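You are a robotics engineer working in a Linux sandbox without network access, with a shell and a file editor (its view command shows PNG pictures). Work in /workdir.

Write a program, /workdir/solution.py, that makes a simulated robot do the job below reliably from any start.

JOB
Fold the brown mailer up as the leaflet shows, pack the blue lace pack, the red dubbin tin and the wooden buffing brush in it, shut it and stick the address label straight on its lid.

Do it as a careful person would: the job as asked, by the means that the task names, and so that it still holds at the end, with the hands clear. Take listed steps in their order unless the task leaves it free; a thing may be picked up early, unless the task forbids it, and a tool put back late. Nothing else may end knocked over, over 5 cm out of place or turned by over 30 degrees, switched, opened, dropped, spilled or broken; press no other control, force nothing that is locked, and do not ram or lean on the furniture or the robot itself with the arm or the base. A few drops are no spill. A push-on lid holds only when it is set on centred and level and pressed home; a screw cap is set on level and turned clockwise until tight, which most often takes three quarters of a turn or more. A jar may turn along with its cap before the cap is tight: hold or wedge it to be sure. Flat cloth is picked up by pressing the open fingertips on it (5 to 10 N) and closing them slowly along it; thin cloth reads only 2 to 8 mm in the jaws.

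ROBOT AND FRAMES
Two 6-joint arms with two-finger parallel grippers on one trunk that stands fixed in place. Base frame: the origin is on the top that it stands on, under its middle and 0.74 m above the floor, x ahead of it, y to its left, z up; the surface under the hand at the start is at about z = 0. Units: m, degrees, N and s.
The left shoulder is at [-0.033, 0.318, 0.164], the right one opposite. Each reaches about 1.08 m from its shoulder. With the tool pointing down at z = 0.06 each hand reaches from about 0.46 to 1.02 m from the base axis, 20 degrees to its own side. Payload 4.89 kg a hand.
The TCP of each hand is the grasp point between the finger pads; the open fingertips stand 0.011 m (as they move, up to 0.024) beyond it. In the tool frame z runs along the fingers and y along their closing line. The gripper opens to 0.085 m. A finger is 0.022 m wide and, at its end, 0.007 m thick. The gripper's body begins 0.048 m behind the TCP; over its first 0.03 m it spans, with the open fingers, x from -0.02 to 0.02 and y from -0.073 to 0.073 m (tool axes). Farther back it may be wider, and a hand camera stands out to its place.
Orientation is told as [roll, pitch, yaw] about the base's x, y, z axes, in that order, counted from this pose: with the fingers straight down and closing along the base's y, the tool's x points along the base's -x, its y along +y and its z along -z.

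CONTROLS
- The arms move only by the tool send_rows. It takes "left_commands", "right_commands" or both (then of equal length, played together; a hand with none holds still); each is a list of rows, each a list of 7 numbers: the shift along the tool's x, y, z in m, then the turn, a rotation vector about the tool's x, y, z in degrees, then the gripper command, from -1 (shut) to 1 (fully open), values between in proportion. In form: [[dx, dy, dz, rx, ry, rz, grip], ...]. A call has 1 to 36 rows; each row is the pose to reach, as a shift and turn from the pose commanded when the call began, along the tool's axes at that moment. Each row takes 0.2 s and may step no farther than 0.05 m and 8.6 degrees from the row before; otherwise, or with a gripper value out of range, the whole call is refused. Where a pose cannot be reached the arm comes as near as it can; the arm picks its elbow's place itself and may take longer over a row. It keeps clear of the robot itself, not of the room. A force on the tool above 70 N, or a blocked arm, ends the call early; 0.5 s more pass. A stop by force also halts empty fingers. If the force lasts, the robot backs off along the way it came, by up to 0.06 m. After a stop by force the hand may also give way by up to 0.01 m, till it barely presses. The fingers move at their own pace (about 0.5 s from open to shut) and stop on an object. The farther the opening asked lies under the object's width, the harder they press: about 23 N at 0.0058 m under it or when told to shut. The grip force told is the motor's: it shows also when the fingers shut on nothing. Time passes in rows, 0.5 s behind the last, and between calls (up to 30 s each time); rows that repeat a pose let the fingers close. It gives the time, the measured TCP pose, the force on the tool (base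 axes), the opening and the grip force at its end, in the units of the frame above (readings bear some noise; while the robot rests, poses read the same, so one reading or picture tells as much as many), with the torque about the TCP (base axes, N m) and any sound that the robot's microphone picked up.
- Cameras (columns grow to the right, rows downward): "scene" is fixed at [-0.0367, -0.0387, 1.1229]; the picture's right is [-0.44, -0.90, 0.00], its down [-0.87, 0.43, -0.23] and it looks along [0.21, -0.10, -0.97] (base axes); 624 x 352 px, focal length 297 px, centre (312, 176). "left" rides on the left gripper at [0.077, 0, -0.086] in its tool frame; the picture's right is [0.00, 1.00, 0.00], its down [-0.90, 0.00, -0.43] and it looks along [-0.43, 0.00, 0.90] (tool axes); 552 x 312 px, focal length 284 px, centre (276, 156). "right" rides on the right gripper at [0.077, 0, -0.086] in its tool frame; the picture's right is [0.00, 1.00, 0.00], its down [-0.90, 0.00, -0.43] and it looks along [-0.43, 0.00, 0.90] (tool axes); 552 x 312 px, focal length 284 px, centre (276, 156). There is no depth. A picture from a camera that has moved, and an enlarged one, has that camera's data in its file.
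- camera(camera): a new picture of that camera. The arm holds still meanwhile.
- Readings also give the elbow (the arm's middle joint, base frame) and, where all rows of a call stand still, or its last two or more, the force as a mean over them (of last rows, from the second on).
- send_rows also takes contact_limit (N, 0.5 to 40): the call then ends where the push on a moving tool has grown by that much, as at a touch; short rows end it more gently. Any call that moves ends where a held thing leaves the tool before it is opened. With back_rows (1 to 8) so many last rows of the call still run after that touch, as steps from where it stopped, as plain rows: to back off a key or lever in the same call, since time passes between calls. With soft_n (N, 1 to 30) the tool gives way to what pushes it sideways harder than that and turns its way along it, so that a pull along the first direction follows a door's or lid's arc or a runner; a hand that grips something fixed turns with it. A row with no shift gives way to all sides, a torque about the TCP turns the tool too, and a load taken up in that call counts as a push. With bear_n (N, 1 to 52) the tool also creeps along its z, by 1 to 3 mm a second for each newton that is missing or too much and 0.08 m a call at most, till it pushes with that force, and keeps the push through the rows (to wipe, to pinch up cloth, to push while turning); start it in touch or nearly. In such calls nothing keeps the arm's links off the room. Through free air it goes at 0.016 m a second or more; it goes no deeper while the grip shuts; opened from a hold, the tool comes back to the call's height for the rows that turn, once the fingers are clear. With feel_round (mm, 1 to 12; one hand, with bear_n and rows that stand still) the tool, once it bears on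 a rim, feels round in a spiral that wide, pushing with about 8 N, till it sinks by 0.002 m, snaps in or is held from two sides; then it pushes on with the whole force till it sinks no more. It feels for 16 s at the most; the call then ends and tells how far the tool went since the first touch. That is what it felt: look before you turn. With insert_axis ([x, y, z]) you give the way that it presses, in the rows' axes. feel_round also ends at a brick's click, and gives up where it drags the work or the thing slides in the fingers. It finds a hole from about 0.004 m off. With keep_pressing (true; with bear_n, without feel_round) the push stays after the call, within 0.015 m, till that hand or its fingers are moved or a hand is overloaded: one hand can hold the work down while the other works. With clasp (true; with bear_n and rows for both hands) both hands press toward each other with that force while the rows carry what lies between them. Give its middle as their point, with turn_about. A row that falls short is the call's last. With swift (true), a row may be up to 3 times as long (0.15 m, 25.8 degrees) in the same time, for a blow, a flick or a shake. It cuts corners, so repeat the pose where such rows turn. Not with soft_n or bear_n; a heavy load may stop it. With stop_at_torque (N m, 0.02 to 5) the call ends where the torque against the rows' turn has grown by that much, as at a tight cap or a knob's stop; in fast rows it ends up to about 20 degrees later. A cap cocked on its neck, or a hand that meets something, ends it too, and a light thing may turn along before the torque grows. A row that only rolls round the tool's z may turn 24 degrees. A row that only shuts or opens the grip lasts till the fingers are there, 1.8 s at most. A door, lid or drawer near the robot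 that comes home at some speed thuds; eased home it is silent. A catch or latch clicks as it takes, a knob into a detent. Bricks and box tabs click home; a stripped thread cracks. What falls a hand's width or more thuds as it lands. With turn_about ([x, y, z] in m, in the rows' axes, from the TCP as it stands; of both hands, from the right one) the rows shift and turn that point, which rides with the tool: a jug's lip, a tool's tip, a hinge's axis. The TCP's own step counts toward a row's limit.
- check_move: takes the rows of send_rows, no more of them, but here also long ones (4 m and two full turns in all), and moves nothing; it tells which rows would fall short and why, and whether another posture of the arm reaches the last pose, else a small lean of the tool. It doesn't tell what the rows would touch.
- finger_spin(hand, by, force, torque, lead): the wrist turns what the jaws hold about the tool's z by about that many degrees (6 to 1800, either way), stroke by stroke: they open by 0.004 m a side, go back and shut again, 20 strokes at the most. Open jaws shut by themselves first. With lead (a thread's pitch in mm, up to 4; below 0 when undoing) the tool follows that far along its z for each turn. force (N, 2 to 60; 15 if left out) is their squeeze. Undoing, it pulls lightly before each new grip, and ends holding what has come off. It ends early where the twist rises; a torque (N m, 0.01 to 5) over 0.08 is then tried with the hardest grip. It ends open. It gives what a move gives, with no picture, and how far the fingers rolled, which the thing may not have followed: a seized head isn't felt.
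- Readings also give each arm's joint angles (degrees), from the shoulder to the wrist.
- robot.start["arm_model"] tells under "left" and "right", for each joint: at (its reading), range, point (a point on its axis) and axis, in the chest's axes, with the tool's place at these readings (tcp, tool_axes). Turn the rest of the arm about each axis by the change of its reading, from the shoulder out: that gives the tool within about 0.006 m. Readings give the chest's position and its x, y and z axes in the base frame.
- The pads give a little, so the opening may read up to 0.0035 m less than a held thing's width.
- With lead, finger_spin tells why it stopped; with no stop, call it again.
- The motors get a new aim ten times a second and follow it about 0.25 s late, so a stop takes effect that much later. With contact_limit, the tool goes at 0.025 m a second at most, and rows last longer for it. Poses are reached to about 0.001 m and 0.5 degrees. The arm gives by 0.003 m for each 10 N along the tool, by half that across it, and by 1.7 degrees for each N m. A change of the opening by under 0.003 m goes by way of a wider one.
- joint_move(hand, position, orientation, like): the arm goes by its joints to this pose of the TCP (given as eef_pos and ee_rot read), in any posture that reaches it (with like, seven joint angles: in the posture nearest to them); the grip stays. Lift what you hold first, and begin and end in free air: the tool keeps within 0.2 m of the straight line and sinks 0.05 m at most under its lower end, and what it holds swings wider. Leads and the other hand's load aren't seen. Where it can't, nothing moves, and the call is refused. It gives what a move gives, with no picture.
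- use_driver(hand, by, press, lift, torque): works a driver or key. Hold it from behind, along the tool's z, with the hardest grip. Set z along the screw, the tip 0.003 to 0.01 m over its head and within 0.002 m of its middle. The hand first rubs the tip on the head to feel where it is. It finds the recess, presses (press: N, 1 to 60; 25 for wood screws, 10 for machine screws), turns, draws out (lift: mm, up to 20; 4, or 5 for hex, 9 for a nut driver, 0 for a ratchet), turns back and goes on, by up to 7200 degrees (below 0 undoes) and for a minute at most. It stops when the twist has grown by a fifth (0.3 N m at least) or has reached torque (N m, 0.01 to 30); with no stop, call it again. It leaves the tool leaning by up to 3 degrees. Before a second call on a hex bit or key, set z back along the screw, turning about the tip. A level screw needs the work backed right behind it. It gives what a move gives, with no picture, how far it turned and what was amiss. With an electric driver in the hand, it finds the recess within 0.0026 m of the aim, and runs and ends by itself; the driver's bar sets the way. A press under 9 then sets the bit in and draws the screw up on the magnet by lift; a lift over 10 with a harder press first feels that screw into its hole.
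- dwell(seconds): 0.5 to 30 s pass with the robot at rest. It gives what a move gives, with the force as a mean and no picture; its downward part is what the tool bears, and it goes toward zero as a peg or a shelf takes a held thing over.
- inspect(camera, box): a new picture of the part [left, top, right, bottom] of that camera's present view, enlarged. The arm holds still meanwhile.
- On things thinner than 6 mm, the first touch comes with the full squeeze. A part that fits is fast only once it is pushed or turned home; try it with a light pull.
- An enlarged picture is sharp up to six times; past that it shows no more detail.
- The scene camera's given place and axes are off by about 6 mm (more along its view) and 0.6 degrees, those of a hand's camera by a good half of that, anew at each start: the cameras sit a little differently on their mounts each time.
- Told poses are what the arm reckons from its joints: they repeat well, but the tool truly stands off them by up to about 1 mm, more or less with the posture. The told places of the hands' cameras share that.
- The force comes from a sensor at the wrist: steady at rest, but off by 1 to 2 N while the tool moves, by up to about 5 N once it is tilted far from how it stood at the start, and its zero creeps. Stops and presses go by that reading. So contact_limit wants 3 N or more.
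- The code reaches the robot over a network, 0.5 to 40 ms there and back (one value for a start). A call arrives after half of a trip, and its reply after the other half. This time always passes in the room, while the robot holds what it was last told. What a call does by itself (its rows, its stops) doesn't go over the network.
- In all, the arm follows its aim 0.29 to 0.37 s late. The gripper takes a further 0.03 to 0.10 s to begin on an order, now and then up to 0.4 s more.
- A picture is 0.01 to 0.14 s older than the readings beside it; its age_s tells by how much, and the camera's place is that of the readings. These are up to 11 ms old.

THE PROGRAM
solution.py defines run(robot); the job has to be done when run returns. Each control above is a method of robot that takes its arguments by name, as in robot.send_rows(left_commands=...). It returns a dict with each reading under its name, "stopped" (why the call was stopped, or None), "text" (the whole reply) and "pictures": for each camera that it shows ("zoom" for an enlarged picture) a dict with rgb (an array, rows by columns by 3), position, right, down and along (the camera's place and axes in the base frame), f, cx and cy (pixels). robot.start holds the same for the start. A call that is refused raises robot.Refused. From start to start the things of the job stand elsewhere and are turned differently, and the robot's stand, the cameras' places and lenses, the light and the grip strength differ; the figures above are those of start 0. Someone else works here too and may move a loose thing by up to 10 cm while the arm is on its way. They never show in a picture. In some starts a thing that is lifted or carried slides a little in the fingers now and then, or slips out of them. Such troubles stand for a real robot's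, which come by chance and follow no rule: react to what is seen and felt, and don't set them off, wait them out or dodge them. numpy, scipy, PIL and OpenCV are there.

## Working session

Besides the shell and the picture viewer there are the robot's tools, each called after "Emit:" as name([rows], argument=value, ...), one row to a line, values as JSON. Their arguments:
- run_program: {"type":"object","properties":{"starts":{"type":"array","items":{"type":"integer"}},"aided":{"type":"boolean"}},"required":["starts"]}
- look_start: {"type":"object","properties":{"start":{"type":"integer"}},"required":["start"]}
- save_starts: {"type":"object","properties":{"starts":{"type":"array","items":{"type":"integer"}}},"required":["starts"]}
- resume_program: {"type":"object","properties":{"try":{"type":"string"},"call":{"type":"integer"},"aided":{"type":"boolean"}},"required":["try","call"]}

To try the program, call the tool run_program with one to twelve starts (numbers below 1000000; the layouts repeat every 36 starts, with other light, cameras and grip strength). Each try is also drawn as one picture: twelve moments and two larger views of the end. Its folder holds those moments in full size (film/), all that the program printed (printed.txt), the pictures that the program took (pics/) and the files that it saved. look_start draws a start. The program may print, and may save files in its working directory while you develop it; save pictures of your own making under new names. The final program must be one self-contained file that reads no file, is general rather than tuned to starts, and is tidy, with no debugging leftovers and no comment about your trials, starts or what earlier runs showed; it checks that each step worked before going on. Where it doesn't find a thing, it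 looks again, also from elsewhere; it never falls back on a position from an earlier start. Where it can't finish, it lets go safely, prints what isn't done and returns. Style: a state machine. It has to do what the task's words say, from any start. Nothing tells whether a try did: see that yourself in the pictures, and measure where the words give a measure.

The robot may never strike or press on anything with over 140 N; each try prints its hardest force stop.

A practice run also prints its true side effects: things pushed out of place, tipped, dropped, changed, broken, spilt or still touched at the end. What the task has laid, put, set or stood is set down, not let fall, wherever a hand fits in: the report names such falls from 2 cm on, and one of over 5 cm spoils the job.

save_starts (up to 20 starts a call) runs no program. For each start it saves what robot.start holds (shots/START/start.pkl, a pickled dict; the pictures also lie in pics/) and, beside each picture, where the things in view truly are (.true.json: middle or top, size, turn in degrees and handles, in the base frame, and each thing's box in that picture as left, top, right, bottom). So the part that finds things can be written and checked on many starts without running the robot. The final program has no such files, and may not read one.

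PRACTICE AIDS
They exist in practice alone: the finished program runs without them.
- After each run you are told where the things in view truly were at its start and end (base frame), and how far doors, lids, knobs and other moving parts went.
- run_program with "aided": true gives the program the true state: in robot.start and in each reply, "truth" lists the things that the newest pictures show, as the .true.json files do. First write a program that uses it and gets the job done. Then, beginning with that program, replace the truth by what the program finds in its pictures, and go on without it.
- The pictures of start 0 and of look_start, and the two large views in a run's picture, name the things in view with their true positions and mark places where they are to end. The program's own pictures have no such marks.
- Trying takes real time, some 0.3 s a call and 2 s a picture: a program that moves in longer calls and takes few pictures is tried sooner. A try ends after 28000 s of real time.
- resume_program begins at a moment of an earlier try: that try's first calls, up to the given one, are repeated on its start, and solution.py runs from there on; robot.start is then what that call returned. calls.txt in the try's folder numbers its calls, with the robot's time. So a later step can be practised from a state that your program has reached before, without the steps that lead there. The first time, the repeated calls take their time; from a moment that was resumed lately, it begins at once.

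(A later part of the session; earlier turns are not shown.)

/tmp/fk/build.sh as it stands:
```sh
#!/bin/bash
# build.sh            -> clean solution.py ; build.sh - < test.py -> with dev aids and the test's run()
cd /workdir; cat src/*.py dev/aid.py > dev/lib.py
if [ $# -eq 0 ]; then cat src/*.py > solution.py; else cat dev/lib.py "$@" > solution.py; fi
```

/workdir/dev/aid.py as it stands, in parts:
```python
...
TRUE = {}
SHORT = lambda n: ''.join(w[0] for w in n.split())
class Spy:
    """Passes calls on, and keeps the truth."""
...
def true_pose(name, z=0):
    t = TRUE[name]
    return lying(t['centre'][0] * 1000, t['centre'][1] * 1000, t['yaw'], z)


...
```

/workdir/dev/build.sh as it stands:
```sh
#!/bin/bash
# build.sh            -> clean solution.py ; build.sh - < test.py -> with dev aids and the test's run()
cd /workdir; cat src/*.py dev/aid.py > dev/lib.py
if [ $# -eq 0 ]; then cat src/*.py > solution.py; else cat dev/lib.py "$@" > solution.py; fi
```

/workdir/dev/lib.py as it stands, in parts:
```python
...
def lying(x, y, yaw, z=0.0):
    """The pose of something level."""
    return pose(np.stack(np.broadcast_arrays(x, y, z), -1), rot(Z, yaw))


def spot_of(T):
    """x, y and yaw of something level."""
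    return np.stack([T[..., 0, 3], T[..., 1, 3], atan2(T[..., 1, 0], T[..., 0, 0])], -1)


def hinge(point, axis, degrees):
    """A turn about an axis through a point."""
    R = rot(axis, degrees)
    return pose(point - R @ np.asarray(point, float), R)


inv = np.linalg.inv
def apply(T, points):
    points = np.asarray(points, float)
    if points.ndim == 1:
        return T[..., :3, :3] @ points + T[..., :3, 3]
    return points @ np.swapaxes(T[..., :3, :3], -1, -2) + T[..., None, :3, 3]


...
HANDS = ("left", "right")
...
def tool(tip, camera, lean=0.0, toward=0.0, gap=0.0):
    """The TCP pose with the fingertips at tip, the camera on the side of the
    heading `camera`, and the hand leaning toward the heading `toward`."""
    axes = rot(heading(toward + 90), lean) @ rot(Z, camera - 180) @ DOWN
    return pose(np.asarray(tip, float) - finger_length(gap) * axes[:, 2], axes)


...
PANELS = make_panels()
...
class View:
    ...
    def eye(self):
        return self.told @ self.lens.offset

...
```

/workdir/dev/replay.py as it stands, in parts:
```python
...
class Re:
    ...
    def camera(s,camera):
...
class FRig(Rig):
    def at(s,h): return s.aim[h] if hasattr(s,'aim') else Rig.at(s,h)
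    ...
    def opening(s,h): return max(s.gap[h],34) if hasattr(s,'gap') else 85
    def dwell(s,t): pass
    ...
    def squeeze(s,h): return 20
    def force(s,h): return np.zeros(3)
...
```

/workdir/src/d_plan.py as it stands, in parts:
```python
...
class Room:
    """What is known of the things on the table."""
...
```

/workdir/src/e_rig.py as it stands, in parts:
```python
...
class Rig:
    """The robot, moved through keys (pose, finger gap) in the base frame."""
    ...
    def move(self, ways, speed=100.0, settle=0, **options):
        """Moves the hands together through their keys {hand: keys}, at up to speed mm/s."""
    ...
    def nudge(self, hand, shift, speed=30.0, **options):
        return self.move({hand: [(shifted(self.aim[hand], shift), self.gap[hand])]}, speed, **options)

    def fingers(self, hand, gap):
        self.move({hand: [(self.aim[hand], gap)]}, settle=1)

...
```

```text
truly, at the start (base frame, m): brown mailer middle [0.123, 0.218, 0.002], turned 107.0 degrees; blue lace pack middle [0.246, 0.621, 0.018], turned 79.0 degrees; brown mailer inside top [0.119, 0.217, 0.003], turned 107.0 degrees; red dubbin tin middle [0.158, 0.637, 0.018], turned 75.0 degrees; wooden buffing brush middle [0.068, 0.643, 0.019], turned 86.0 degrees; address label middle [0.135, -0.132, 0.075], turned 95.0 degrees; goods board middle [0.157, 0.632, 0.005], turned 83.0 degrees; brown mailer left front ear middle [0.253, 0.126, 0.002], turned to -0.0 degrees (shut 90.0, open 0.0); brown mailer left inner wall middle [0.191, 0.003, 0.002], turned to 0.0 degrees (shut 90.0, open 0.0); brown mailer left wall top middle [0.178, 0.043, 0.002], turned to 0.0 degrees (shut 90.0, open 0.0); brown mailer left outer wall middle [0.166, 0.083, 0.002], turned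 to -0.0 degrees (shut 90.0, open 0.0); brown mailer front wall middle [0.216, 0.247, 0.002], turned to 0.0 degrees (shut 90.0, open 0.0)
truly, at the end (base frame, m): address label middle [0.294, 0.062, 0.078], turned 35.0 degrees; brown mailer lid middle [0.284, 0.049, 0.076], turned to 91.3 degrees (shut 90.0, open 0.0); brown mailer right wall top middle [0.366, 0.107, 0.079], turned to 85.1 degrees (shut 90.0, open 0.0); brown mailer left wall top middle [0.203, -0.009, 0.079], turned to 87.2 degrees (shut 90.0, open 0.0); brown mailer right lid wing middle [0.358, 0.104, 0.047], turned to 89.7 degrees (shut 90.0, open 0.0); brown mailer back wall middle [0.25, 0.097, 0.04], turned to 91.0 degrees (shut 90.0, open 0.0); brown mailer tuck flap middle [0.317, 0.003, 0.039], turned to 88.4 degrees (shut 90.0, open 0.0); brown mailer front wall middle [0.319, 0.001, 0.04], turned to 89.3 degrees (shut 90.0, open 0.0); brown mailer right inner wall middle [0.363, 0.105, 0.041], turned to 94.3 degrees (shut 90.0, open 0.0); brown mailer right outer wall middle [0.369, 0.109, 0.04], turned to 89.7 degrees (shut 90.0, open 0.0); brown mailer left lid wing middle [0.208, -0.003, 0.047], turned to 89.9 degrees (shut 90.0, open 0.0); brown mailer left inner wall middle [0.206, -0.007, 0.041], turned to 92.2 degrees (shut 90.0, open 0.0); brown mailer left outer wall middle [0.2, -0.011, 0.04], turned to 89.7 degrees (shut 90.0, open 0.0); brown mailer left front ear middle [0.222, -0.036, 0.039], turned to 89.5 degrees (shut 90.0, open 0.0); label feeder middle [0.099, -0.135, 0.038], turned 95.0 degrees
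truly, parts that move: brown mailer left front ear turns from 90 (shut) to 0 (open) degrees: -0 at the start, -31.5 to 90 on the way, 89.5 at the end; brown mailer left inner wall turns from 90 (shut) to 0 (open) degrees: 0 at the start, 0 to 109.6 on the way, 92.2 at the end; brown mailer left wall top turns from 90 (shut) to 0 (open) degrees: 0 at the start, 0 to 96.3 on the way, 87.2 at the end; brown mailer left outer wall turns from 90 (shut) to 0 (open) degrees: -0 at the start, -0 to 90.3 on the way, 89.7 at the end; brown mailer front wall turns from 90 (shut) to 0 (open) degrees: 0 at the start, 0 to 148.1 on the way, 89.3 at the end; brown mailer right outer wall turns from 90 (shut) to 0 (open) degrees: -0 at the start, -0.2 to 90.3 on the way, 89.7 at the end; brown mailer right front ear turns from 90 (shut) to 0 (open) degrees: -0 at the start, -31.5 to 90 on the way, 89.5 at the end; brown mailer left back ear turns from 90 (shut) to 0 (open) degrees: 0 at the start, -32.8 to 89.6 on the way, 89.5 at the end
The parcel is packed, shut and labelled.

start 285: the program ran to its end; ended at 823 s after 481 calls; force stops 0; side effects: none; picture: runs/103_start285/film.png
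truly, at the start (base frame, m): brown mailer middle [0.26, 0.248, 0.002], turned 107.0 degrees; blue lace pack middle [0.033, 0.751, 0.018], turned -94.0 degrees; brown mailer inside top [0.257, 0.247, 0.003], turned 107.0 degrees; red dubbin tin middle [0.123, 0.745, 0.018], turned -98.0 degrees; wooden buffing brush middle [0.213, 0.749, 0.019], turned -87.0 degrees; address label middle [0.18, -0.091, 0.075], turned 64.0 degrees; goods board middle [0.123, 0.75, 0.005], turned -90.0 degrees; brown mailer left inner wall middle [0.325, 0.032, 0.002], turned to 0.0 degrees (shut 90.0, open 0.0); brown mailer left wall top middle [0.314, 0.072, 0.002], turned to 0.0 degrees (shut 90.0, open 0.0); brown mailer left outer wall middle [0.301, 0.112, 0.002], turned to -0.0 degrees (shut 90.0, open 0.0); brown mailer left front ear middle [0.389, 0.154, 0.002], turned to -0.0 degrees (shut 90.0, open 0.0); brown mailer left back ear middle [0.205, 0.099, 0.002], turned to 0.0 degrees (shut 90.0, open 0.0); label feeder middle [0.147, -0.075, 0.038], turned 64.0 degrees; brown mailer front wall middle [0.354, 0.276, 0.002], turned to 0.0 degrees (shut 90.0, open 0.0); brown mailer right inner wall middle [0.196, 0.463, 0.002], turned to 0.0 degrees (shut 90.0, open 0.0); brown mailer left lid wing middle [0.111, 0.076, 0.002], turned to 0.0 degrees (shut 90.0, open 0.0)
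truly, at the end (base frame, m): address label middle [0.323, 0.096, 0.078], turned -1.0 degrees; brown mailer lid middle [0.308, 0.093, 0.076], turned to 91.3 degrees (shut 90.0, open 0.0); brown mailer right wall top middle [0.408, 0.091, 0.079], turned to 85.7 degrees (shut 90.0, open 0.0); brown mailer left wall top middle [0.208, 0.095, 0.078], turned to 92.4 degrees (shut 90.0, open 0.0); brown mailer back wall middle [0.309, 0.151, 0.04], turned to 91.0 degrees (shut 90.0, open 0.0); brown mailer right lid wing middle [0.4, 0.093, 0.047], turned to 89.5 degrees (shut 90.0, open 0.0); brown mailer tuck flap middle [0.306, 0.037, 0.039], turned to 88.4 degrees (shut 90.0, open 0.0); brown mailer front wall middle [0.306, 0.034, 0.04], turned to 89.3 degrees (shut 90.0, open 0.0); brown mailer right inner wall middle [0.404, 0.091, 0.041], turned to 93.8 degrees (shut 90.0, open 0.0); brown mailer right outer wall middle [0.411, 0.091, 0.04], turned to 89.7 degrees (shut 90.0, open 0.0); brown mailer left lid wing middle [0.215, 0.097, 0.047], turned to 89.3 degrees (shut 90.0, open 0.0); brown mailer left inner wall middle [0.211, 0.095, 0.04], turned to 87.1 degrees (shut 90.0, open 0.0); brown mailer left outer wall middle [0.204, 0.095, 0.04], turned to 89.7 degrees (shut 90.0, open 0.0); label feeder middle [0.147, -0.075, 0.038], turned 64.0 degrees
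truly, parts that move: brown mailer left inner wall turns from 90 (shut) to 0 (open) degrees: 0 at the start, 0 to 109.7 on the way, 87.1 at the end; brown mailer left wall top turns from 90 (shut) to 0 (open) degrees: 0 at the start, 0 to 97.6 on the way, 92.4 at the end; brown mailer left outer wall turns from 90 (shut) to 0 (open) degrees: -0 at the start, -0 to 90.3 on the way, 89.7 at the end; brown mailer left front ear turns from 90 (shut) to 0 (open) degrees: -0 at the start, -34.7 to 89.6 on the way, 89.5 at the end; brown mailer left back ear turns from 90 (shut) to 0 (open) degrees: 0 at the start, -34.2 to 89.6 on the way, 89.5 at the end; brown mailer front wall turns from 90 (shut) to 0 (open) degrees: 0 at the start, 0 to 148.8 on the way, 89.3 at the end; brown mailer right inner wall turns from 90 (shut) to 0 (open) degrees: 0 at the start, 0 to 109.7 on the way, 93.8 at the end; brown mailer left lid wing turns from 90 (shut) to 0 (open) degrees: 0 at the start, 0 to 154.7 on the way, 89.3 at the end
pick: the dubbin tin is not between the fingers
verify: the step 'pack' did not work
The parcel is packed, shut and labelled.

start 286: the program ran to its end; ended at 1049 s after 532 calls; force stops 0; side effects: none; picture: runs/103_start286/film.png
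truly, at the start (base frame, m): brown mailer middle [0.139, -0.235, 0.002], turned -50.0 degrees; blue lace pack middle [0.231, -0.69, 0.018], turned 80.0 degrees; brown mailer inside top [0.142, -0.232, 0.003], turned -50.0 degrees; red dubbin tin middle [0.142, -0.677, 0.018], turned 76.0 degrees; wooden buffing brush middle [0.052, -0.673, 0.019], turned 87.0 degrees; address label middle [0.112, 0.174, 0.075], turned -65.0 degrees; mailer leaflet middle [0.584, -0.169, 0.133], turned -82.0 degrees; brown mailer tuck flap middle [0.359, -0.053, 0.002], turned to -0.0 degrees (shut 90.0, open 0.0); brown mailer right lid wing middle [0.364, -0.206, 0.002], turned to 0.0 degrees (shut 90.0, open 0.0); brown mailer lid middle [0.288, -0.112, 0.002], turned to -0.0 degrees (shut 90.0, open 0.0); goods board middle [0.141, -0.682, 0.005], turned 84.0 degrees; brown mailer left lid wing middle [0.211, -0.019, 0.002], turned to 0.0 degrees (shut 90.0, open 0.0); brown mailer back wall middle [0.214, -0.173, 0.002], turned to -0.0 degrees (shut 90.0, open 0.0); brown mailer left back ear middle [0.132, -0.076, 0.002], turned to 0.0 degrees (shut 90.0, open 0.0)
truly, at the end (base frame, m): address label middle [0.328, -0.147, 0.078], turned -173.0 degrees; brown mailer lid middle [0.342, -0.142, 0.076], turned to 91.6 degrees (shut 90.0, open 0.0); brown mailer right wall top middle [0.243, -0.154, 0.079], turned to 86.7 degrees (shut 90.0, open 0.0); brown mailer left wall top middle [0.442, -0.129, 0.079], turned to 84.6 degrees (shut 90.0, open 0.0); brown mailer back wall middle [0.349, -0.2, 0.04], turned to 90.7 degrees (shut 90.0, open 0.0); brown mailer right lid wing middle [0.251, -0.155, 0.047], turned to 89.3 degrees (shut 90.0, open 0.0); brown mailer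 tuck flap middle [0.335, -0.086, 0.039], turned to 88.0 degrees (shut 90.0, open 0.0); brown mailer front wall middle [0.335, -0.083, 0.04], turned to 89.3 degrees (shut 90.0, open 0.0); brown mailer right inner wall middle [0.247, -0.153, 0.041], turned to 92.7 degrees (shut 90.0, open 0.0); brown mailer right outer wall middle [0.239, -0.154, 0.04], turned to 89.7 degrees (shut 90.0, open 0.0); brown mailer left lid wing middle [0.434, -0.133, 0.047], turned to 89.3 degrees (shut 90.0, open 0.0); brown mailer left inner wall middle [0.438, -0.13, 0.041], turned to 94.8 degrees (shut 90.0, open 0.0); brown mailer left outer wall middle [0.445, -0.129, 0.04], turned to 89.7 degrees (shut 90.0, open 0.0); mailer leaflet middle [0.584, -0.169, 0.133], turned -82.0 degrees; label feeder middle [0.145, 0.19, 0.038], turned -65.0 degrees
truly, parts that move: brown mailer tuck flap turns from 90 (shut) to 0 (open) degrees: -0 at the start, -0 to 116.7 on the way, 88 at the end; brown mailer right lid wing turns from 90 (shut) to 0 (open) degrees: 0 at the start, 0 to 155 on the way, 89.3 at the end; brown mailer lid turns from 90 (shut) to 0 (open) degrees: -0 at the start, -1.8 to 91.6 on the way, 91.6 at the end; brown mailer left lid wing turns from 90 (shut) to 0 (open) degrees: 0 at the start, 0 to 154.1 on the way, 89.3 at the end; brown mailer back wall turns from 90 (shut) to 0 (open) degrees: -0 at the start, -0.1 to 148.2 on the way, 90.7 at the end; brown mailer left back ear turns from 90 (shut) to 0 (open) degrees: 0 at the start, -27.9 to 90 on the way, 89.5 at the end; brown mailer left inner wall turns from 90 (shut) to 0 (open) degrees: 0 at the start, 0 to 109.7 on the way, 94.8 at the end; brown mailer left wall top turns from 90 (shut) to 0 (open) degrees: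 0 at the start, -0.8 to 88.3 on the way, 84.6 at the end
The parcel is packed, shut and labelled.

start 287: the program ran to its end; ended at 966 s after 536 calls; force stops 1, the hardest at 70 N; side effects: none; picture: runs/103_start287/film.png
truly, at the start (base frame, m): brown mailer middle [0.122, 0.188, 0.002], turned -144.0 degrees; blue lace pack middle [0.277, 0.592, 0.018], turned 16.0 degrees; brown mailer inside top [0.124, 0.185, 0.003], turned -144.0 degrees; red dubbin tin middle [0.25, 0.678, 0.018], turned 12.0 degrees; wooden buffing brush middle [0.214, 0.76, 0.019], turned 23.0 degrees; address label middle [0.173, -0.17, 0.075], turned 119.0 degrees; brown mailer left lid wing middle [0.333, 0.103, 0.002], turned to 0.0 degrees (shut 90.0, open 0.0); goods board middle [0.245, 0.676, 0.005], turned 20.0 degrees; brown mailer tuck flap middle [0.29, -0.043, 0.002], turned to -0.0 degrees (shut 90.0, open 0.0); brown mailer lid middle [0.235, 0.032, 0.002], turned to -0.0 degrees (shut 90.0, open 0.0); brown mailer left back ear middle [0.281, 0.185, 0.002], turned to 0.0 degrees (shut 90.0, open 0.0); brown mailer back wall middle [0.179, 0.109, 0.002], turned to -0.0 degrees (shut 90.0, open 0.0); brown mailer right lid wing middle [0.137, -0.039, 0.002], turned to 0.0 degrees (shut 90.0, open 0.0); brown mailer left outer wall middle [0.237, 0.272, 0.002], turned to -0.0 degrees (shut 90.0, open 0.0); brown mailer left wall top middle [0.271, 0.296, 0.002], turned to 0.0 degrees (shut 90.0, open 0.0); brown mailer left inner wall middle [0.304, 0.32, 0.002], turned to 0.0 degrees (shut 90.0, open 0.0)
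truly, at the end (base frame, m): address label middle [0.343, 0.113, 0.078], turned 7.0 degrees; brown mailer lid middle [0.328, 0.108, 0.076], turned to 91.3 degrees (shut 90.0, open 0.0); brown mailer right wall top middle [0.427, 0.121, 0.079], turned to 88.3 degrees (shut 90.0, open 0.0); brown mailer left wall top middle [0.228, 0.096, 0.079], turned to 86.8 degrees (shut 90.0, open 0.0); brown mailer back wall middle [0.32, 0.166, 0.04], turned to 91.0 degrees (shut 90.0, open 0.0); brown mailer right lid wing middle [0.419, 0.122, 0.047], turned to 89.3 degrees (shut 90.0, open 0.0); brown mailer tuck flap middle [0.335, 0.052, 0.039], turned to 88.4 degrees (shut 90.0, open 0.0); brown mailer front wall middle [0.335, 0.049, 0.04], turned to 89.3 degrees (shut 90.0, open 0.0); brown mailer right inner wall middle [0.423, 0.12, 0.041], turned to 91.2 degrees (shut 90.0, open 0.0); brown mailer right outer wall middle [0.43, 0.121, 0.04], turned to 89.7 degrees (shut 90.0, open 0.0); brown mailer left lid wing middle [0.236, 0.098, 0.047], turned to 89.3 degrees (shut 90.0, open 0.0); brown mailer left inner wall middle [0.232, 0.096, 0.041], turned to 92.6 degrees (shut 90.0, open 0.0); brown mailer left outer wall middle [0.225, 0.095, 0.04], turned to 89.7 degrees (shut 90.0, open 0.0); label feeder middle [0.141, -0.188, 0.038], turned 119.0 degrees
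truly, parts that move: brown mailer left lid wing turns from 90 (shut) to 0 (open) degrees: 0 at the start, 0 to 154.1 on the way, 89.3 at the end; brown mailer tuck flap turns from 90 (shut) to 0 (open) degrees: -0 at the start, -0 to 117.4 on the way, 88.4 at the end; brown mailer lid turns from 90 (shut) to 0 (open) degrees: -0 at the start, -1.8 to 91.3 on the way, 91.3 at the end; brown mailer left back ear turns from 90 (shut) to 0 (open) degrees: 0 at the start, -29.3 to 89.6 on the way, 89.5 at the end; brown mailer back wall turns from 90 (shut) to 0 (open) degrees: -0 at the start, -0 to 148.5 on the way, 91 at the end; brown mailer right lid wing turns from 90 (shut) to 0 (open) degrees: 0 at the start, -0.2 to 153.4 on the way, 89.3 at the end; brown mailer left outer wall turns from 90 (shut) to 0 (open) degrees: -0 at the start, -0.9 to 90.3 on the way, 89.7 at the end; brown mailer left wall top turns from 90 (shut) to 0 (open) degrees: 0 at the start, -0.3 to 93.9 on the way, 86.8 at the end
lift_lid: the arm stopped: stopped in row 9 (left hand): the force on the tool passed its limit at 70 N (the readings are from after the stop); the commanded pose is now the measured one
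verify: the step 'lift lid' did not work
The parcel is packed, shut and labelled.
```

```bash
cd /workdir/dev; cat calls.py cs.py proof.py proof2.py; python proof.py 103; sed -n 262,290p ../src/c_strokes.py; ls ../runs/103_start278 ../runs/103_start278/pics | head -30; tail -c 1500 ../runs/103_start278/calls.txt
```

```text
"""calls.py RUN a b : readings and true angles for calls a..b"""
import sys
from lib import *
from data import replies,at
run,a,b=sys.argv[1],int(sys.argv[2]),int(sys.argv[3]); R=replies(run); T={}; last={}
V=lambda v:','.join('%.0f'%x for x in v)
for i,r in enumerate(R):
    for t in r.get('truth') or []: T[t['name'].replace('brown mailer ','')]=t
    if not a<=i<=b or 'left_eef_pos' not in r: continue
    TRUE.clear(); TRUE.update(T); M=true_pose('brown mailer'); s='#%d t%.0f M(%s)'%(i,r['clock'],V(spot_of(M)))
    for h in HANDS:
        P=inv(M)@at(r,h); g=1000*r[h+'_finger_gap']
        s+=' %s(%s g%.0f F%s)'%(h[0],V(apply(P,(0,0,finger_length(g)))),g,V(M[:3,:3].T@r[h+'_contact_force']))
    for n in PANELS:
        v=T.get(n,{}).get('now')
        if v is not None and abs(v-last.get(n,0))>1.5: s+=' %s=%.0f'%(SHORT(n),v); last[n]=v
    print(s,(r.get('stopped') or '')[11:60],r.get('heard',''))
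import sys,glob,os,numpy as np
from PIL import Image
from data import sheet
run,a,b,cams=sys.argv[1],int(sys.argv[2]),int(sys.argv[3]),sys.argv[4].split(',')
n=int(sys.argv[5]) if len(sys.argv)>5 else 20; cols=int(sys.argv[6]) if len(sys.argv)>6 else 4
d='/workdir/runs/%s/'%run
T={int(l.split()[0]):l.split()[1] for l in open(d+'calls.txt') if l[0].isdigit()}
cam=[int(l.split()[0]) for l in open(d+'calls.txt') if l.strip().endswith('camera')]
P=sorted(glob.glob(d+'pics/*.png'),key=lambda p:int(os.path.basename(p).split('_')[0]))
print(len(P),len(cam),[os.path.basename(p) for p in P[3:8]],cam[:5])
items=[(c,p) for c,p in zip([0,0,0]+cam,P) if a<=c<=b and os.path.basename(p)[:-4].split('_')[1] in cams]
if len(items)>n: items=[items[k] for k in np.linspace(0,len(items)-1,n).round().astype(int)]
sheet([np.array(Image.open(p).convert('RGB')) for _,p in items],cols,1600//cols,['#%d %s %s'%(c,T.get(c,0),os.path.basename(p)[:-4]) for c,p in items])
import sys,glob,os,numpy as np,cv2
from PIL import Image
from data import sheet
A,B,LA,LB=[],[],[],[]
for run in sorted(glob.glob('/workdir/runs/%s_*'%sys.argv[1])):
    P=[p for p in sorted(glob.glob(run+'/pics/*.png'),key=lambda p:int(os.path.basename(p).split('_')[0])) if 'scene' not in p]
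    best=None
    for p in P[-60:]:
        im=np.array(Image.open(p).convert('RGB')); f=np.log(im+8.0)
        red=((f[...,0]-f[...,1]>0.75)&(f[...,1]-f[...,2]<0.35)).sum(); blue=((f[...,2]-f[...,0]>0.55)&(im[...,1]<110)).sum()
        if red>250 and blue>250: best=im,p
    A.append(best[0]); LA.append(run[-3:]+' '+os.path.basename(best[1])[:-4]+'/'+os.path.basename(P[-1])[:3])
    def white(p):
        import json; j=json.load(open(p[:-4]+'.json')); im=np.array(Image.open(p).convert('RGB'))[60:250,150:400].astype(float)
        return (j['position'][2]>0.22)*min(((im[...,0]-im[...,2])>35).mean(),(abs(im[...,0]-im[...,2])<25).mean())
    p=max(P[-3:],key=white); B.append(np.array(Image.open(p).convert('RGB'))); LB.append(run[-3:]+' '+os.path.basename(p)[:-4])
sheet(A,3,460,LA,'m'); sheet(B,3,460,LB,'n')
import sys,glob,os,numpy as np,cv2
from PIL import Image
from data import sheet
A,LA=[],[]
for run in sys.argv[1:]:
    run='/workdir/runs/'+run
    P=[p for p in sorted(glob.glob(run+'/pics/*.png'),key=lambda p:int(os.path.basename(p).split('_')[0])) if 'scene' not in p]
    def score(p):
        im=np.array(Image.open(p).convert('RGB')); f=np.log(im+8.0)
        big=lambda m:cv2.morphologyEx(np.uint8(m),cv2.MORPH_OPEN,np.ones((5,5))).sum()
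        return min(big((f[...,0]-f[...,1]>0.7)&(f[...,1]-f[...,2]<0.2)),big((f[...,2]-f[...,0]>0.9)&(f[...,2]-f[...,1]>0.4)))*(((f[...,0]-f[...,2])>0.5).mean()>0.2)
    p=max(P[-40:-12],key=score); A.append(np.array(Image.open(p).convert('RGB'))); LA.append(run[-3:]+' '+os.path.basename(p)[:-4])
sheet(A,3,420,LA,'m')
            ways = [way.on_side(s) for way in strokes(low, top, rest)]
            steps.append(Step("lift lid", folds, ways, changes, cost, **helps))
    return steps


def back_wall_steps(folds, raised):
    """With a side flap held down, the back wall is swung from where it is `raised` to well past upright."""
    work, low = [], max(raised - 18, 6)
    for toward, x, radius in LID_EDGE:
        def at(*places):
            return [behind_lid(toward, x, *place) for place in places]

        work += Stroke(
            come=at((low, 300), (low, radius)),
            fold=at(*[(a, min(radius, 232)) for a in (24, 42, 60, 78, 95) if a > low + 6],
                    (112, 225), (124, 195), (132, 140), (136, 66), (146, 64), (154, 62)),
            leave=at((134, 68), (128, 140), (120, 200), (108, 235), (90, 245), (74, 250), (72, 295)),
        ).either_way()
    changes = {moment: {"back wall": a} for moment, a in ((("fold", -6), 110), (("fold", -1), 140), (END, 81))}
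    return [Step("back wall", folds, [way.on_side(s) for way in work for s in (1, -1)], changes, hold=(flap_holds(), None))]


def leaning(x, y, z, toward=0):
    return key((x, y, z), toward - 90, 48, toward)


def side_holds(s):
    return [(-40 * s, 0), (-65 * s, 0), (-45 * s, -20 * s)]

../runs/103_start278:
calls.txt
film
film.png
pics
printed.txt
solution.py

../runs/103_start278/pics:
000_left.json
000_left.png
000_right.json
000_right.png
000_scene.json
000_scene.png
002_left.json
002_left.png
005_left.json
005_left.png
007_left.json
007_left.png
010_left.json
010_left.png
016_left.json
016_left.png
019_right.json
019_right.png
021_right.json
021_right.png
024_right.json
320 828.0 s camera
321 828.1 s camera
322 829.8 s send_rows
323 831.3 s send_rows
324 833.0 s send_rows
325 834.5 s send_rows
326 835.8 s send_rows
327 836.0 s camera
328 836.0 s camera
329 836.1 s camera
330 841.5 s send_rows
331 843.4 s send_rows
332 849.5 s send_rows
333 849.5 s camera
334 849.6 s camera
335 851.5 s send_rows
336 853.0 s send_rows
337 853.1 s camera
338 853.1 s camera
339 853.2 s camera
340 853.3 s check_move
341 855.6 s send_rows
342 857.5 s send_rows
343 859.8 s send_rows
344 861.3 s send_rows
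345 862.6 s send_rows
346 865.1 s send_rows
347 866.6 s send_rows
348 868.7 s send_rows
349 874.0 s send_rows
350 879.6 s dwell
351 883.2 s send_rows
352 884.4 s send_rows
353 885.3 s send_rows
354 885.4 s camera
355 885.4 s camera
356 885.5 s camera
357 888.6 s send_rows
358 888.6 s camera
359 893.1 s send_rows
360 893.1 s camera
361 893.6 s camera
362 893.6 s camera
363 926.1 s send_rows
364 931.4 s send_rows
365 931.5 s camera
366 931.5 s camera
367 933.5 s send_rows
368 934.9 s send_rows
369 935.0 s camera
370 935.0 s camera
371 935.1 s check_move
372 937.4 s send_rows
373 939.3 s send_rows
374 941.6 s send_rows
375 943.1 s send_rows
376 944.4 s send_rows
377 946.9 s send_rows
378 948.4 s send_rows
379 949.9 s send_rows
380 955.2 s send_rows
381 960.7 s dwell
382 964.4 s send_rows
383 965.5 s send_rows
384 966.4 s send_rows
385 966.5 s camera
386 966.5 s camera
387 966.5 s camera
388 969.7 s send_rows
389 969.7 s camera
390 973.9 s send_rows
391 973.9 s cameraTraceback (most recent call last):
  File "/workdir/dev/proof.py", line 12, in <module>
    A.append(best[0]); LA.append(run[-3:]+' '+os.path.basename(best[1])[:-4]+'/'+os.path.basename(P[-1])[:3])
             ~~~~^^^
TypeError: 'NoneType' object is not subscriptable
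```

View /workdir/runs/103_start278/film.png

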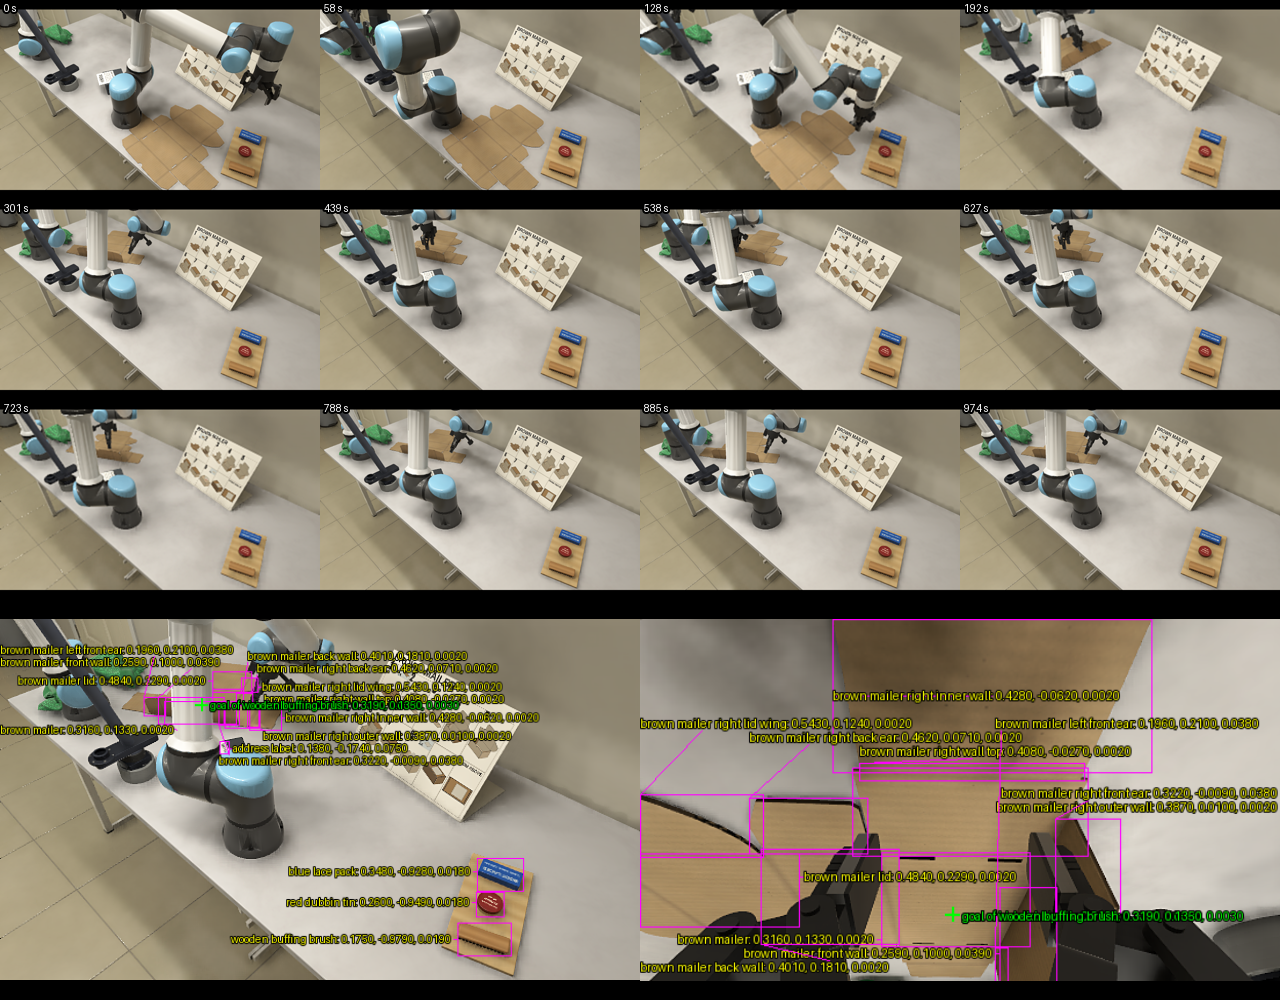

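```bash
cd /workdir/dev; cat replay.py; grep -n "check_move\|dwell" ../runs/103_start278/calls.txt | head -8 | tr '\n' ' '; echo; grep "check_move\|dwell" ../runs/103_start282/calls.txt | head -18 | tr '\n' ' '; echo;  grep "check_move\|dwell" ../runs/103_start287/calls.txt | head -8 | tr '\n' ' '; python cs.py 103_start278 85 140 left,right,scene 16 4
```

```text
"""replay.py RUN [-c] : runs the program kinematically on a run's pictures, dumping states to /tmp/rp/RUN/."""
import sys,pickle,time,traceback,glob,os,json,importlib.util
from PIL import Image
import lib
from lib import *
def pictures(run):
    d='/workdir/runs/%s/'%run
    cam=[int(l.split()[0]) for l in open(d+'calls.txt') if l.strip().endswith('camera')]
    P=sorted(glob.glob(d+'pics/*.png'),key=lambda p:int(os.path.basename(p).split('_')[0]))
    return [(c,os.path.basename(p)[:-4].split('_')[1],p) for c,p in zip(cam,P[3:])]
def picture(p): return dict(json.load(open(p[:-4]+'.json')),rgb=np.array(Image.open(p).convert('RGB')))
class Diverged(BaseException): pass
class Re:
    Refused=ValueError
    def __init__(s,run):
        s.start=pickle.load(open('/workdir/shots/%s/start.pkl'%run.split('start')[1],'rb')); s.P=pictures(run); s.k=0; s.call=0; s.log=[]
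        for c,p in s.start['pictures'].items(): p['rgb']=picture('/workdir/runs/%s/pics/000_%s.png'%(run,c))['rgb']
    def check_move(s,**k): return {}
    def camera(s,camera):
        for k in range(s.k,min(s.k+6,len(s.P))):
            c,name,p=s.P[k]
            if name!=camera: continue
            pic=picture(p)
            if name in HANDS:
                T=camera_pose(pic)@inv(s.eyes.mounts[name]); A=s.eyes.rig.aim[name]
                off=norm(T[:3,3]-A[:3,3])
                if off>25 or norm(turn_between(T,A))>8: continue
            if k>s.k: print('   skipped',[x[:2] for x in s.P[s.k:k]])
            s.k,s.call=k+1,c
            s.log.append(dict(call=c,cam=name,path=p,aim=dict(s.eyes.rig.aim),gap=dict(s.eyes.rig.gap),tag='/'.join(f.name for f in traceback.extract_stack()[-7:-2] if '<' not in f.name)))
            return dict(pictures={name:pic})
        if 'look_at' in [f.name for f in traceback.extract_stack()] and s.P[s.k][1]==camera:
            print('   snapped',s.P[s.k][:2]); s.eyes.rig.aim[camera]=camera_pose(picture(s.P[s.k][2]))@inv(s.eyes.mounts[camera]); return s.camera(camera)
        raise Diverged('%s wanted; next %s'%(camera,[x[:2] for x in s.P[s.k:s.k+4]]))
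class FRig(Rig):
    def at(s,h): return s.aim[h] if hasattr(s,'aim') else Rig.at(s,h)
    def send(s,rows,**o):
        s.reading=dict(s.reading)
        for h,k in rows.items():
            if k: s.aim[h],s.gap[h]=k[-1]
    def opening(s,h): return max(s.gap[h],34) if hasattr(s,'gap') else 85
    def dwell(s,t): pass
    heard=property(lambda s:'click',lambda s,v:0)
    def squeeze(s,h): return 20
    def force(s,h): return np.zeros(3)
    def press(s,h,on,f): s.move({h:[on]})
def V(v): return ','.join('%.0f'%x for x in v)
if __name__=='__main__':
    run=sys.argv[1]; lib.Rig=FRig; R=Re(run); j=Job(R); R.eyes=j.eyes; state=j.survey; d='/tmp/rp/%s/'%run; os.makedirs(d,exist_ok=True)
    while state and state!=j.finish:
        name=state.__name__; out='#%d %s'%(R.call,name); room=j.room
        if name=='drag': out+=' %s%s to %s'%(j.haul[0][0],'@' if 'push' in j.haul[1].legs else '_' if 'on' in j.haul[1].legs else '>',V(spot_of(j.haul[2][-1])))
        elif j.way and name not in('plan','verify'): out+=' '+j.way.hand[0]
        pickle.dump(dict(room=room,lenses=j.eyes.lenses,mounts=j.eyes.mounts,aim=j.rig.aim,gap=j.rig.gap,state=name,k=R.k,job={k:getattr(j,k) for k in('itinerary','way','haul','hauls_made','setbacks')}),open(d+'%d_%s.pkl'%(R.call,name),'wb'))
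        try: state=state()
        except Trouble as e: out+=' !!%s'%e; j.note(e); state=j.recover
        except Diverged as e: print(out,'DIVERGED',e); break
        if name=='survey': out+=' table %s walls %s '%(V(room.table.ravel()),V(room.walls.ravel()))+' '.join('%s@%s'%(n,V(spot_of(b.frame))) for n,b in room.blocks.items() if 'clut' not in n)+str([V(b.corners().min(0)[:2])+'..'+V(b.corners().max(0)[:2]) for n,b in room.blocks.items() if 'clut' in n])
        if name in('plan','verify','survey'): out+=' @'+V(spot_of(room.mailer))
        if name=='verify': out+=' '+' '.join('%s=%.0f'%(SHORT(n),a) for n,a in room.angles.items() if n in PANELS)
        print(out,flush=True)
    pickle.dump(R.log,open(d+'log.pkl','wb'))
65:65 200.9 s dwell 93:93 268.1 s check_move 104:104 294.8 s dwell 125:125 350.2 s check_move 136:136 377.6 s dwell 171:171 455.6 s check_move 181:181 482.0 s dwell 203:203 538.1 s check_move 
64 173.6 s check_move 71 197.2 s dwell 114 280.6 s check_move 117 294.8 s dwell 140 349.4 s check_move 143 363.6 s dwell 166 418.3 s check_move 169 432.5 s dwell 206 513.1 s check_move 209 527.3 s dwell 268 666.9 s check_move 279 696.6 s dwell 301 752.8 s check_move 313 783.6 s dwell 343 834.8 s check_move 345 853.1 s dwell 372 890.0 s check_move 392 918.6 s check_move 
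90 213.9 s check_move 97 238.3 s dwell 127 282.3 s check_move 163 358.1 s check_move 166 372.3 s dwell 178 385.5 s check_move 180 404.1 s dwell 210 445.1 s check_move 143 140 ['002_left.png', '005_left.png', '007_left.png', '010_left.png', '016_left.png'] [2, 4, 6, 8, 12]
```

View /workdir/pics/m.png

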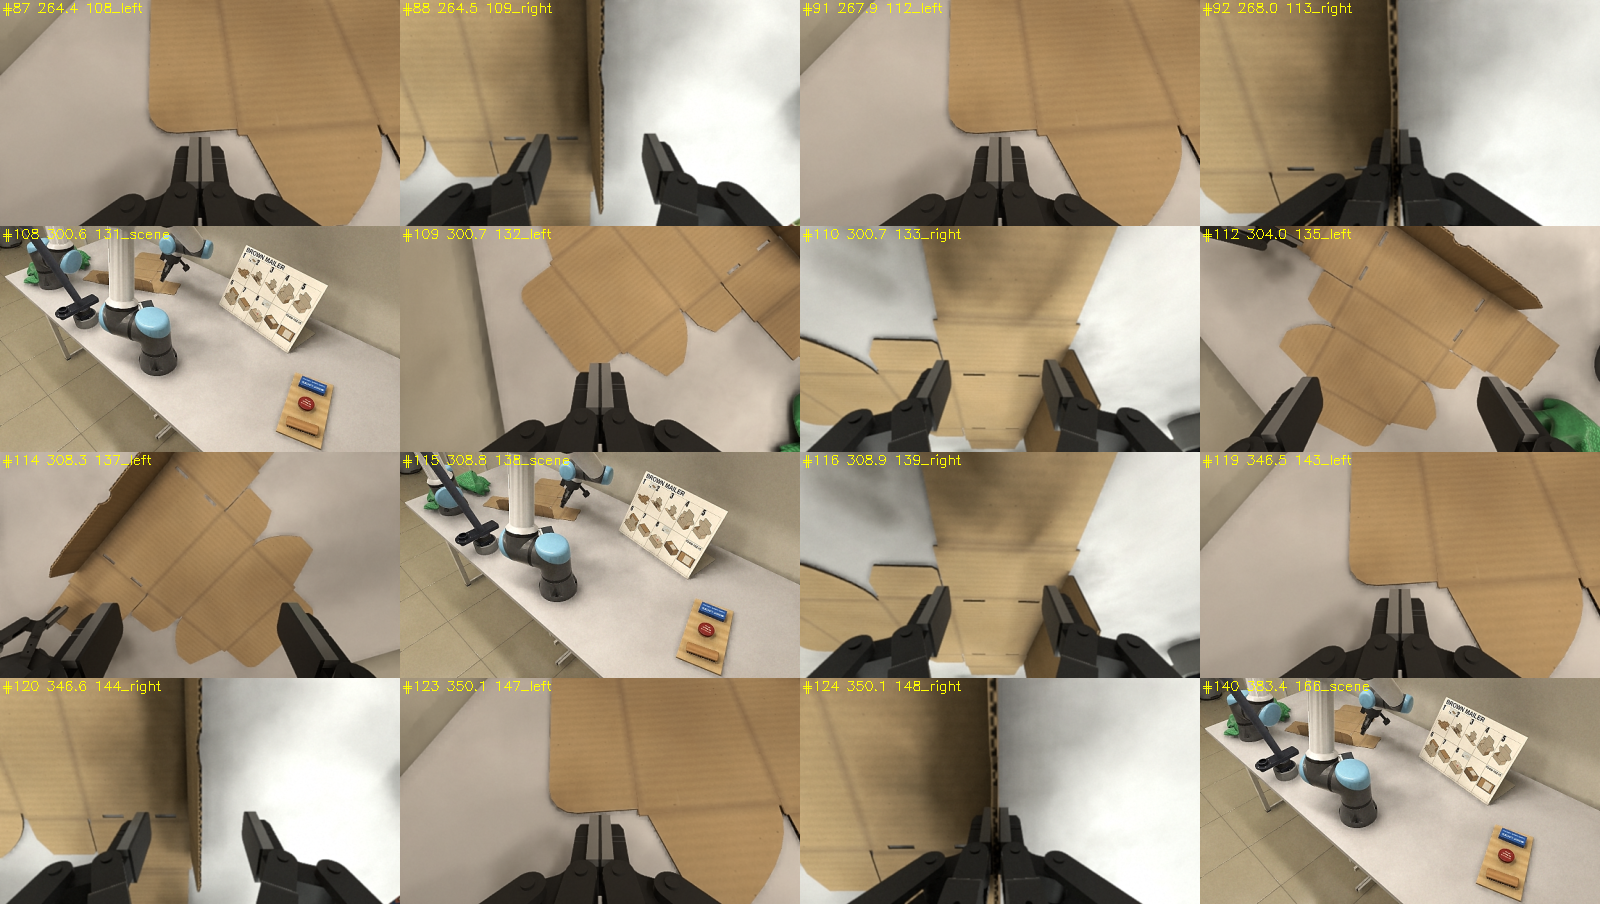

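Emit:
save_starts(starts=[278,282,287])

```text
shots/278: start.pkl, pics/000_scene.true.json, pics/000_right.true.json, pics/000_left.true.json
shots/282: start.pkl, pics/000_scene.true.json, pics/000_right.true.json, pics/000_left.true.json
shots/287: start.pkl, pics/000_scene.true.json, pics/000_right.true.json, pics/000_left.true.json
```

```bash
cd /workdir/dev; cat > t_look.py <<'E'
def V(v): return ','.join('%.0f' % x for x in v)
def run(robot):
    R = Spy(robot); R.start = R.dwell(seconds=0.5); room = Room(); rig = Rig(R, room)
    def show(t):
        R.camera(camera='left'); R.camera(camera='right')
        M = true_pose('brown mailer')
        print(t, V(spot_of(M)), TRUE['brown mailer'].get('tilt'), [(h, V(apply(inv(M) @ rig.at(h), (0, 0, 24))), V((inv(M) @ rig.at(h))[:3, 2] * 100), V(rig.force(h)), '%.1f' % rig.opening(h), rig.squeeze(h)) for h in HANDS])
        print('   ', ' '.join('%s=%.0f/z%.0f' % (SHORT(k), TRUE[k]['now'], 1000 * TRUE[k]['middle'][2]) for k in PANELS if k in TRUE))
    show('now')
E
./build.sh dev/t_look.py; grep -n "middle" aid.py | head -3
(OMP_NUM_THREADS=1 timeout 170 python replay.py 103_start282 > /tmp/r282.txt 2>&1 &) ; (OMP_NUM_THREADS=1 timeout 100 python replay.py 103_start287 > /tmp/r287.txt 2>&1 &) ; sed -n 92,107p ../runs/103_start278/calls.txt | tr '\n' ' '
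```

```text
92 268.0 s camera 93 268.1 s check_move 94 270.4 s send_rows 95 272.3 s send_rows 96 274.6 s send_rows 97 276.1 s send_rows 98 277.4 s send_rows 99 279.9 s send_rows 100 281.4 s send_rows 101 282.9 s send_rows 102 284.0 s send_rows 103 289.3 s send_rows 104 294.8 s dwell 105 298.5 s send_rows 106 299.7 s send_rows 107 300.6 s send_rows 
```

Emit:
resume_program(try="103_start278", call=95, aided=true)

```text
start 278: the program crashed; ended at 273 s after 3 calls; force stops 0; side effects: kit box front is still touched; picture: runs/105_start278/film.png
truly, at the start (base frame, m): brown mailer middle [0.053, -0.673, 0.002], turned -96.0 degrees; blue lace pack middle [0.348, -0.928, 0.018], turned 103.0 degrees; brown mailer inside top [0.057, -0.674, 0.003], turned -96.0 degrees; red dubbin tin middle [0.26, -0.949, 0.018], turned 99.0 degrees; wooden buffing brush middle [0.175, -0.979, 0.019], turned 110.0 degrees; address label middle [0.138, -0.174, 0.075], turned -117.0 degrees; goods board middle [0.261, -0.954, 0.005], turned 107.0 degrees; brown mailer right lid wing middle [0.232, -0.815, 0.002], turned to 0.0 degrees (shut 90.0, open 0.0); brown mailer tuck flap middle [0.337, -0.705, 0.002], turned to -0.0 degrees (shut 90.0, open 0.0); brown mailer lid middle [0.246, -0.695, 0.002], turned to -0.0 degrees (shut 90.0, open 0.0); brown mailer right back ear middle [0.135, -0.81, 0.002], turned to 0.0 degrees (shut 90.0, open 0.0); brown mailer back wall middle [0.15, -0.684, 0.002], turned to -0.0 degrees (shut 90.0, open 0.0); brown mailer right wall top middle [0.033, -0.856, 0.002], turned to 0.0 degrees (shut 90.0, open 0.0); brown mailer right outer wall middle [0.037, -0.814, 0.002], turned to -0.0 degrees (shut 90.0,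 open 0.0); brown mailer right inner wall middle [0.028, -0.897, 0.002], turned to 0.0 degrees (shut 90.0, open 0.0); brown mailer left lid wing middle [0.259, -0.575, 0.002], turned to 0.0 degrees (shut 90.0, open 0.0)
truly, at the end (base frame, m): brown mailer middle [0.34, 0.119, 0.035], turned -60.0 degrees; blue lace pack middle [0.348, -0.928, 0.018], turned 103.0 degrees; brown mailer inside top [0.344, 0.121, 0.037], turned -60.0 degrees; red dubbin tin middle [0.26, -0.949, 0.018], turned 99.0 degrees; wooden buffing brush middle [0.175, -0.979, 0.019], turned 110.0 degrees; address label middle [0.138, -0.174, 0.075], turned -117.0 degrees; brown mailer front wall middle [0.293, 0.083, 0.075], turned to 88.2 degrees (shut 90.0, open 0.0); brown mailer left front ear middle [0.23, 0.191, 0.097], turned to -1.2 degrees (shut 90.0, open 0.0); brown mailer left lid wing middle [0.447, 0.319, 0.052], turned to 0.1 degrees (shut 90.0, open 0.0); brown mailer tuck flap middle [0.587, 0.263, 0.028], turned to 1.1 degrees (shut 90.0, open 0.0); brown mailer left outer wall middle [0.27, 0.24, 0.06], turned to -2.3 degrees (shut 90.0, open 0.0); brown mailer lid middle [0.507, 0.217, 0.03], turned to -0.0 degrees (shut 90.0, open 0.0); brown mailer right front ear middle [0.355, -0.024, 0.05], turned to -1.1 degrees (shut 90.0, open 0.0); brown mailer back wall middle [0.424, 0.169, 0.032], turned to 0.3 degrees (shut 90.0, open 0.0); brown mailer left back ear middle [0.361, 0.275, 0.056], turned to 0.1 degrees (shut 90.0, open 0.0); brown mailer left inner wall middle [0.229, 0.311, 0.072], turned to -0.2 degrees (shut 90.0, open 0.0)
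truly, parts that move: brown mailer right lid wing turns from 90 (shut) to 0 (open) degrees: 0 at the start, 0 to 0 on the way, 0 at the end; brown mailer tuck flap turns from 90 (shut) to 0 (open) degrees: -0 at the start, -0.1 to 1.1 on the way, 1.1 at the end; brown mailer lid turns from 90 (shut) to 0 (open) degrees: -0 at the start, -0.1 to -0 on the way, -0 at the end; brown mailer right back ear turns from 90 (shut) to 0 (open) degrees: 0 at the start, 0 to 0.2 on the way, 0.2 at the end; brown mailer back wall turns from 90 (shut) to 0 (open) degrees: -0 at the start, -0.9 to 1.8 on the way, 0.3 at the end; brown mailer right wall top turns from 90 (shut) to 0 (open) degrees: 0 at the start, -0.2 to 0 on the way, -0.2 at the end; brown mailer right outer wall turns from 90 (shut) to 0 (open) degrees: -0 at the start, -0.2 to 0.1 on the way, 0.1 at the end; brown mailer right inner wall turns from 90 (shut) to 0 (open) degrees: 0 at the start, 0 to 0.3 on the way, 0.2 at the end
now 340,119,-60 11 [('left', '-83,285,11', '74,-6,-67', '1,2,1', '0.0', 15.9), ('right', '-37,-59,82', '-19,-0,-98', '-0,0,1', '2.8', 16.9)]
Traceback (most recent call last):
  File "solution.py", line 2983, in run
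    show('now')
    ~~~~^^^^^^^
  File "solution.py", line 2982, in show
    print('   ', ' '.join('%s=%.0f/z%.0f' % (SHORT(k), TRUE[k]['now'], 1000 * TRUE[k]['middle'][2]) for k in PANELS if k in TRUE))
                 ~~~~~~~~^^^^^^^^^^^^^^^^^^^^^^^^^^^^^^^^^^^^^^^^^^^^^^^^^^^^^^^^^^^^^^^^^^^^^^^^^^^^^^^^^^^^^^^^^^^^^^^^^^^^^^^^
  File "solution.py", line 2982, in <genexpr>
    print('   ', ' '.join('%s=%.0f/z%.0f' % (SHORT(k), TRUE[k]['now'], 1000 * TRUE[k]['middle'][2]) for k in PANELS if k in TRUE))
                                                                              ~~~~~~~^^^^^^^^^^
KeyError: 'middle'
```

```bash
cd /workdir/dev; pkill -f replay.py; cut -c1-200 /tmp/r282.txt | head -50; cut -c1-200 /tmp/r287.txt | head -24; cat > t_look.py <<'E'
def V(v): return ','.join('%.0f' % x for x in v)
def run(robot):
    R = Spy(robot); R.start = R.dwell(seconds=0.5); room = Room(); rig = Rig(R, room); rig.gap = dict(left=0.0, right=0.0)
    def show(t):
        R.camera(camera='right')
        M = true_pose('brown mailer')
        print(t, np.round(spot_of(M), 1), TRUE['brown mailer'].get('tilt'), V(apply(inv(M) @ rig.at('left'), (0, 0, 24))), ' '.join('%s=%.0f' % (SHORT(k), TRUE[k]['now']) for k in ('front wall', 'back wall')))
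    H = hinge((185, 0, 0), Y, 11); down = tool((-45, -58.9, 44), 0)
    M = min((rig.at('right') @ F @ inv(H @ down) for F in (np.eye(4), lying(0, 0, 180))), key=lambda M: abs(spot_of(M)[2] + 60))
    M = lying(*spot_of(M)); print(spot_of(M)); tipped = rig.at('right'); flat = M @ inv(H) @ inv(M) @ tipped
    rig.move({'right': [(flat, 0)]}, 30); show('untipped')
    rig.fingers('right', 60); show('released')
    rig.nudge('right', 56 * Z, 150); show('left it')
    rig.dwell(4); show('later'); R.camera(camera='left')
E
./build.sh dev/t_look.py
```

```text
#0 survey table -140,-870,670,1120 walls -1000,-895,695,1145 leaflet@544,-130,-105 board@346,-461,80 feeder@124,228,-123 label@91,250,-123 lace pack@256,-443,165 dubbin tin@345,-466,-7 buffing brush@4
#40 plan @15,-224,-71
#40 drag l_ to -4,-170,-67
#44 plan @-1,-174,-65
#53 front_wall r
#63 verify @-1,-168,-67 fw=88 rfe=-11 lfe=-18
#78 plan @0,-168,-67
#0 survey table -420,-1070,390,925 walls -445,-1095,1000,950 leaflet@-326,177,92 board@246,676,20 feeder@140,-189,119 label@175,-170,119 lace pack@278,591,107 dubbin tin@252,676,-14 buffing brush@214,
#41 plan @122,188,-144
#41 drag r_ to 240,196,-149
#46 plan @229,201,-151
#55 drag r_ to 264,138,-151
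#58 plan @254,159,-151
#67 drag r_ to 306,64,-151
#70 plan @301,77,-151
#79 front_wall l
#89 verify @303,74,-153 fw=89 rfe=10 lfe=-16
#104 plan @303,74,-153
#104 drag r> to 283,-46,-57
#108 plan @283,-45,-56
#116 lift_lid r
#126 verify DIVERGED right wanted; next [(134, 'right'), (136, 'right'), (138, 'right'), (139, 'scene')]
```

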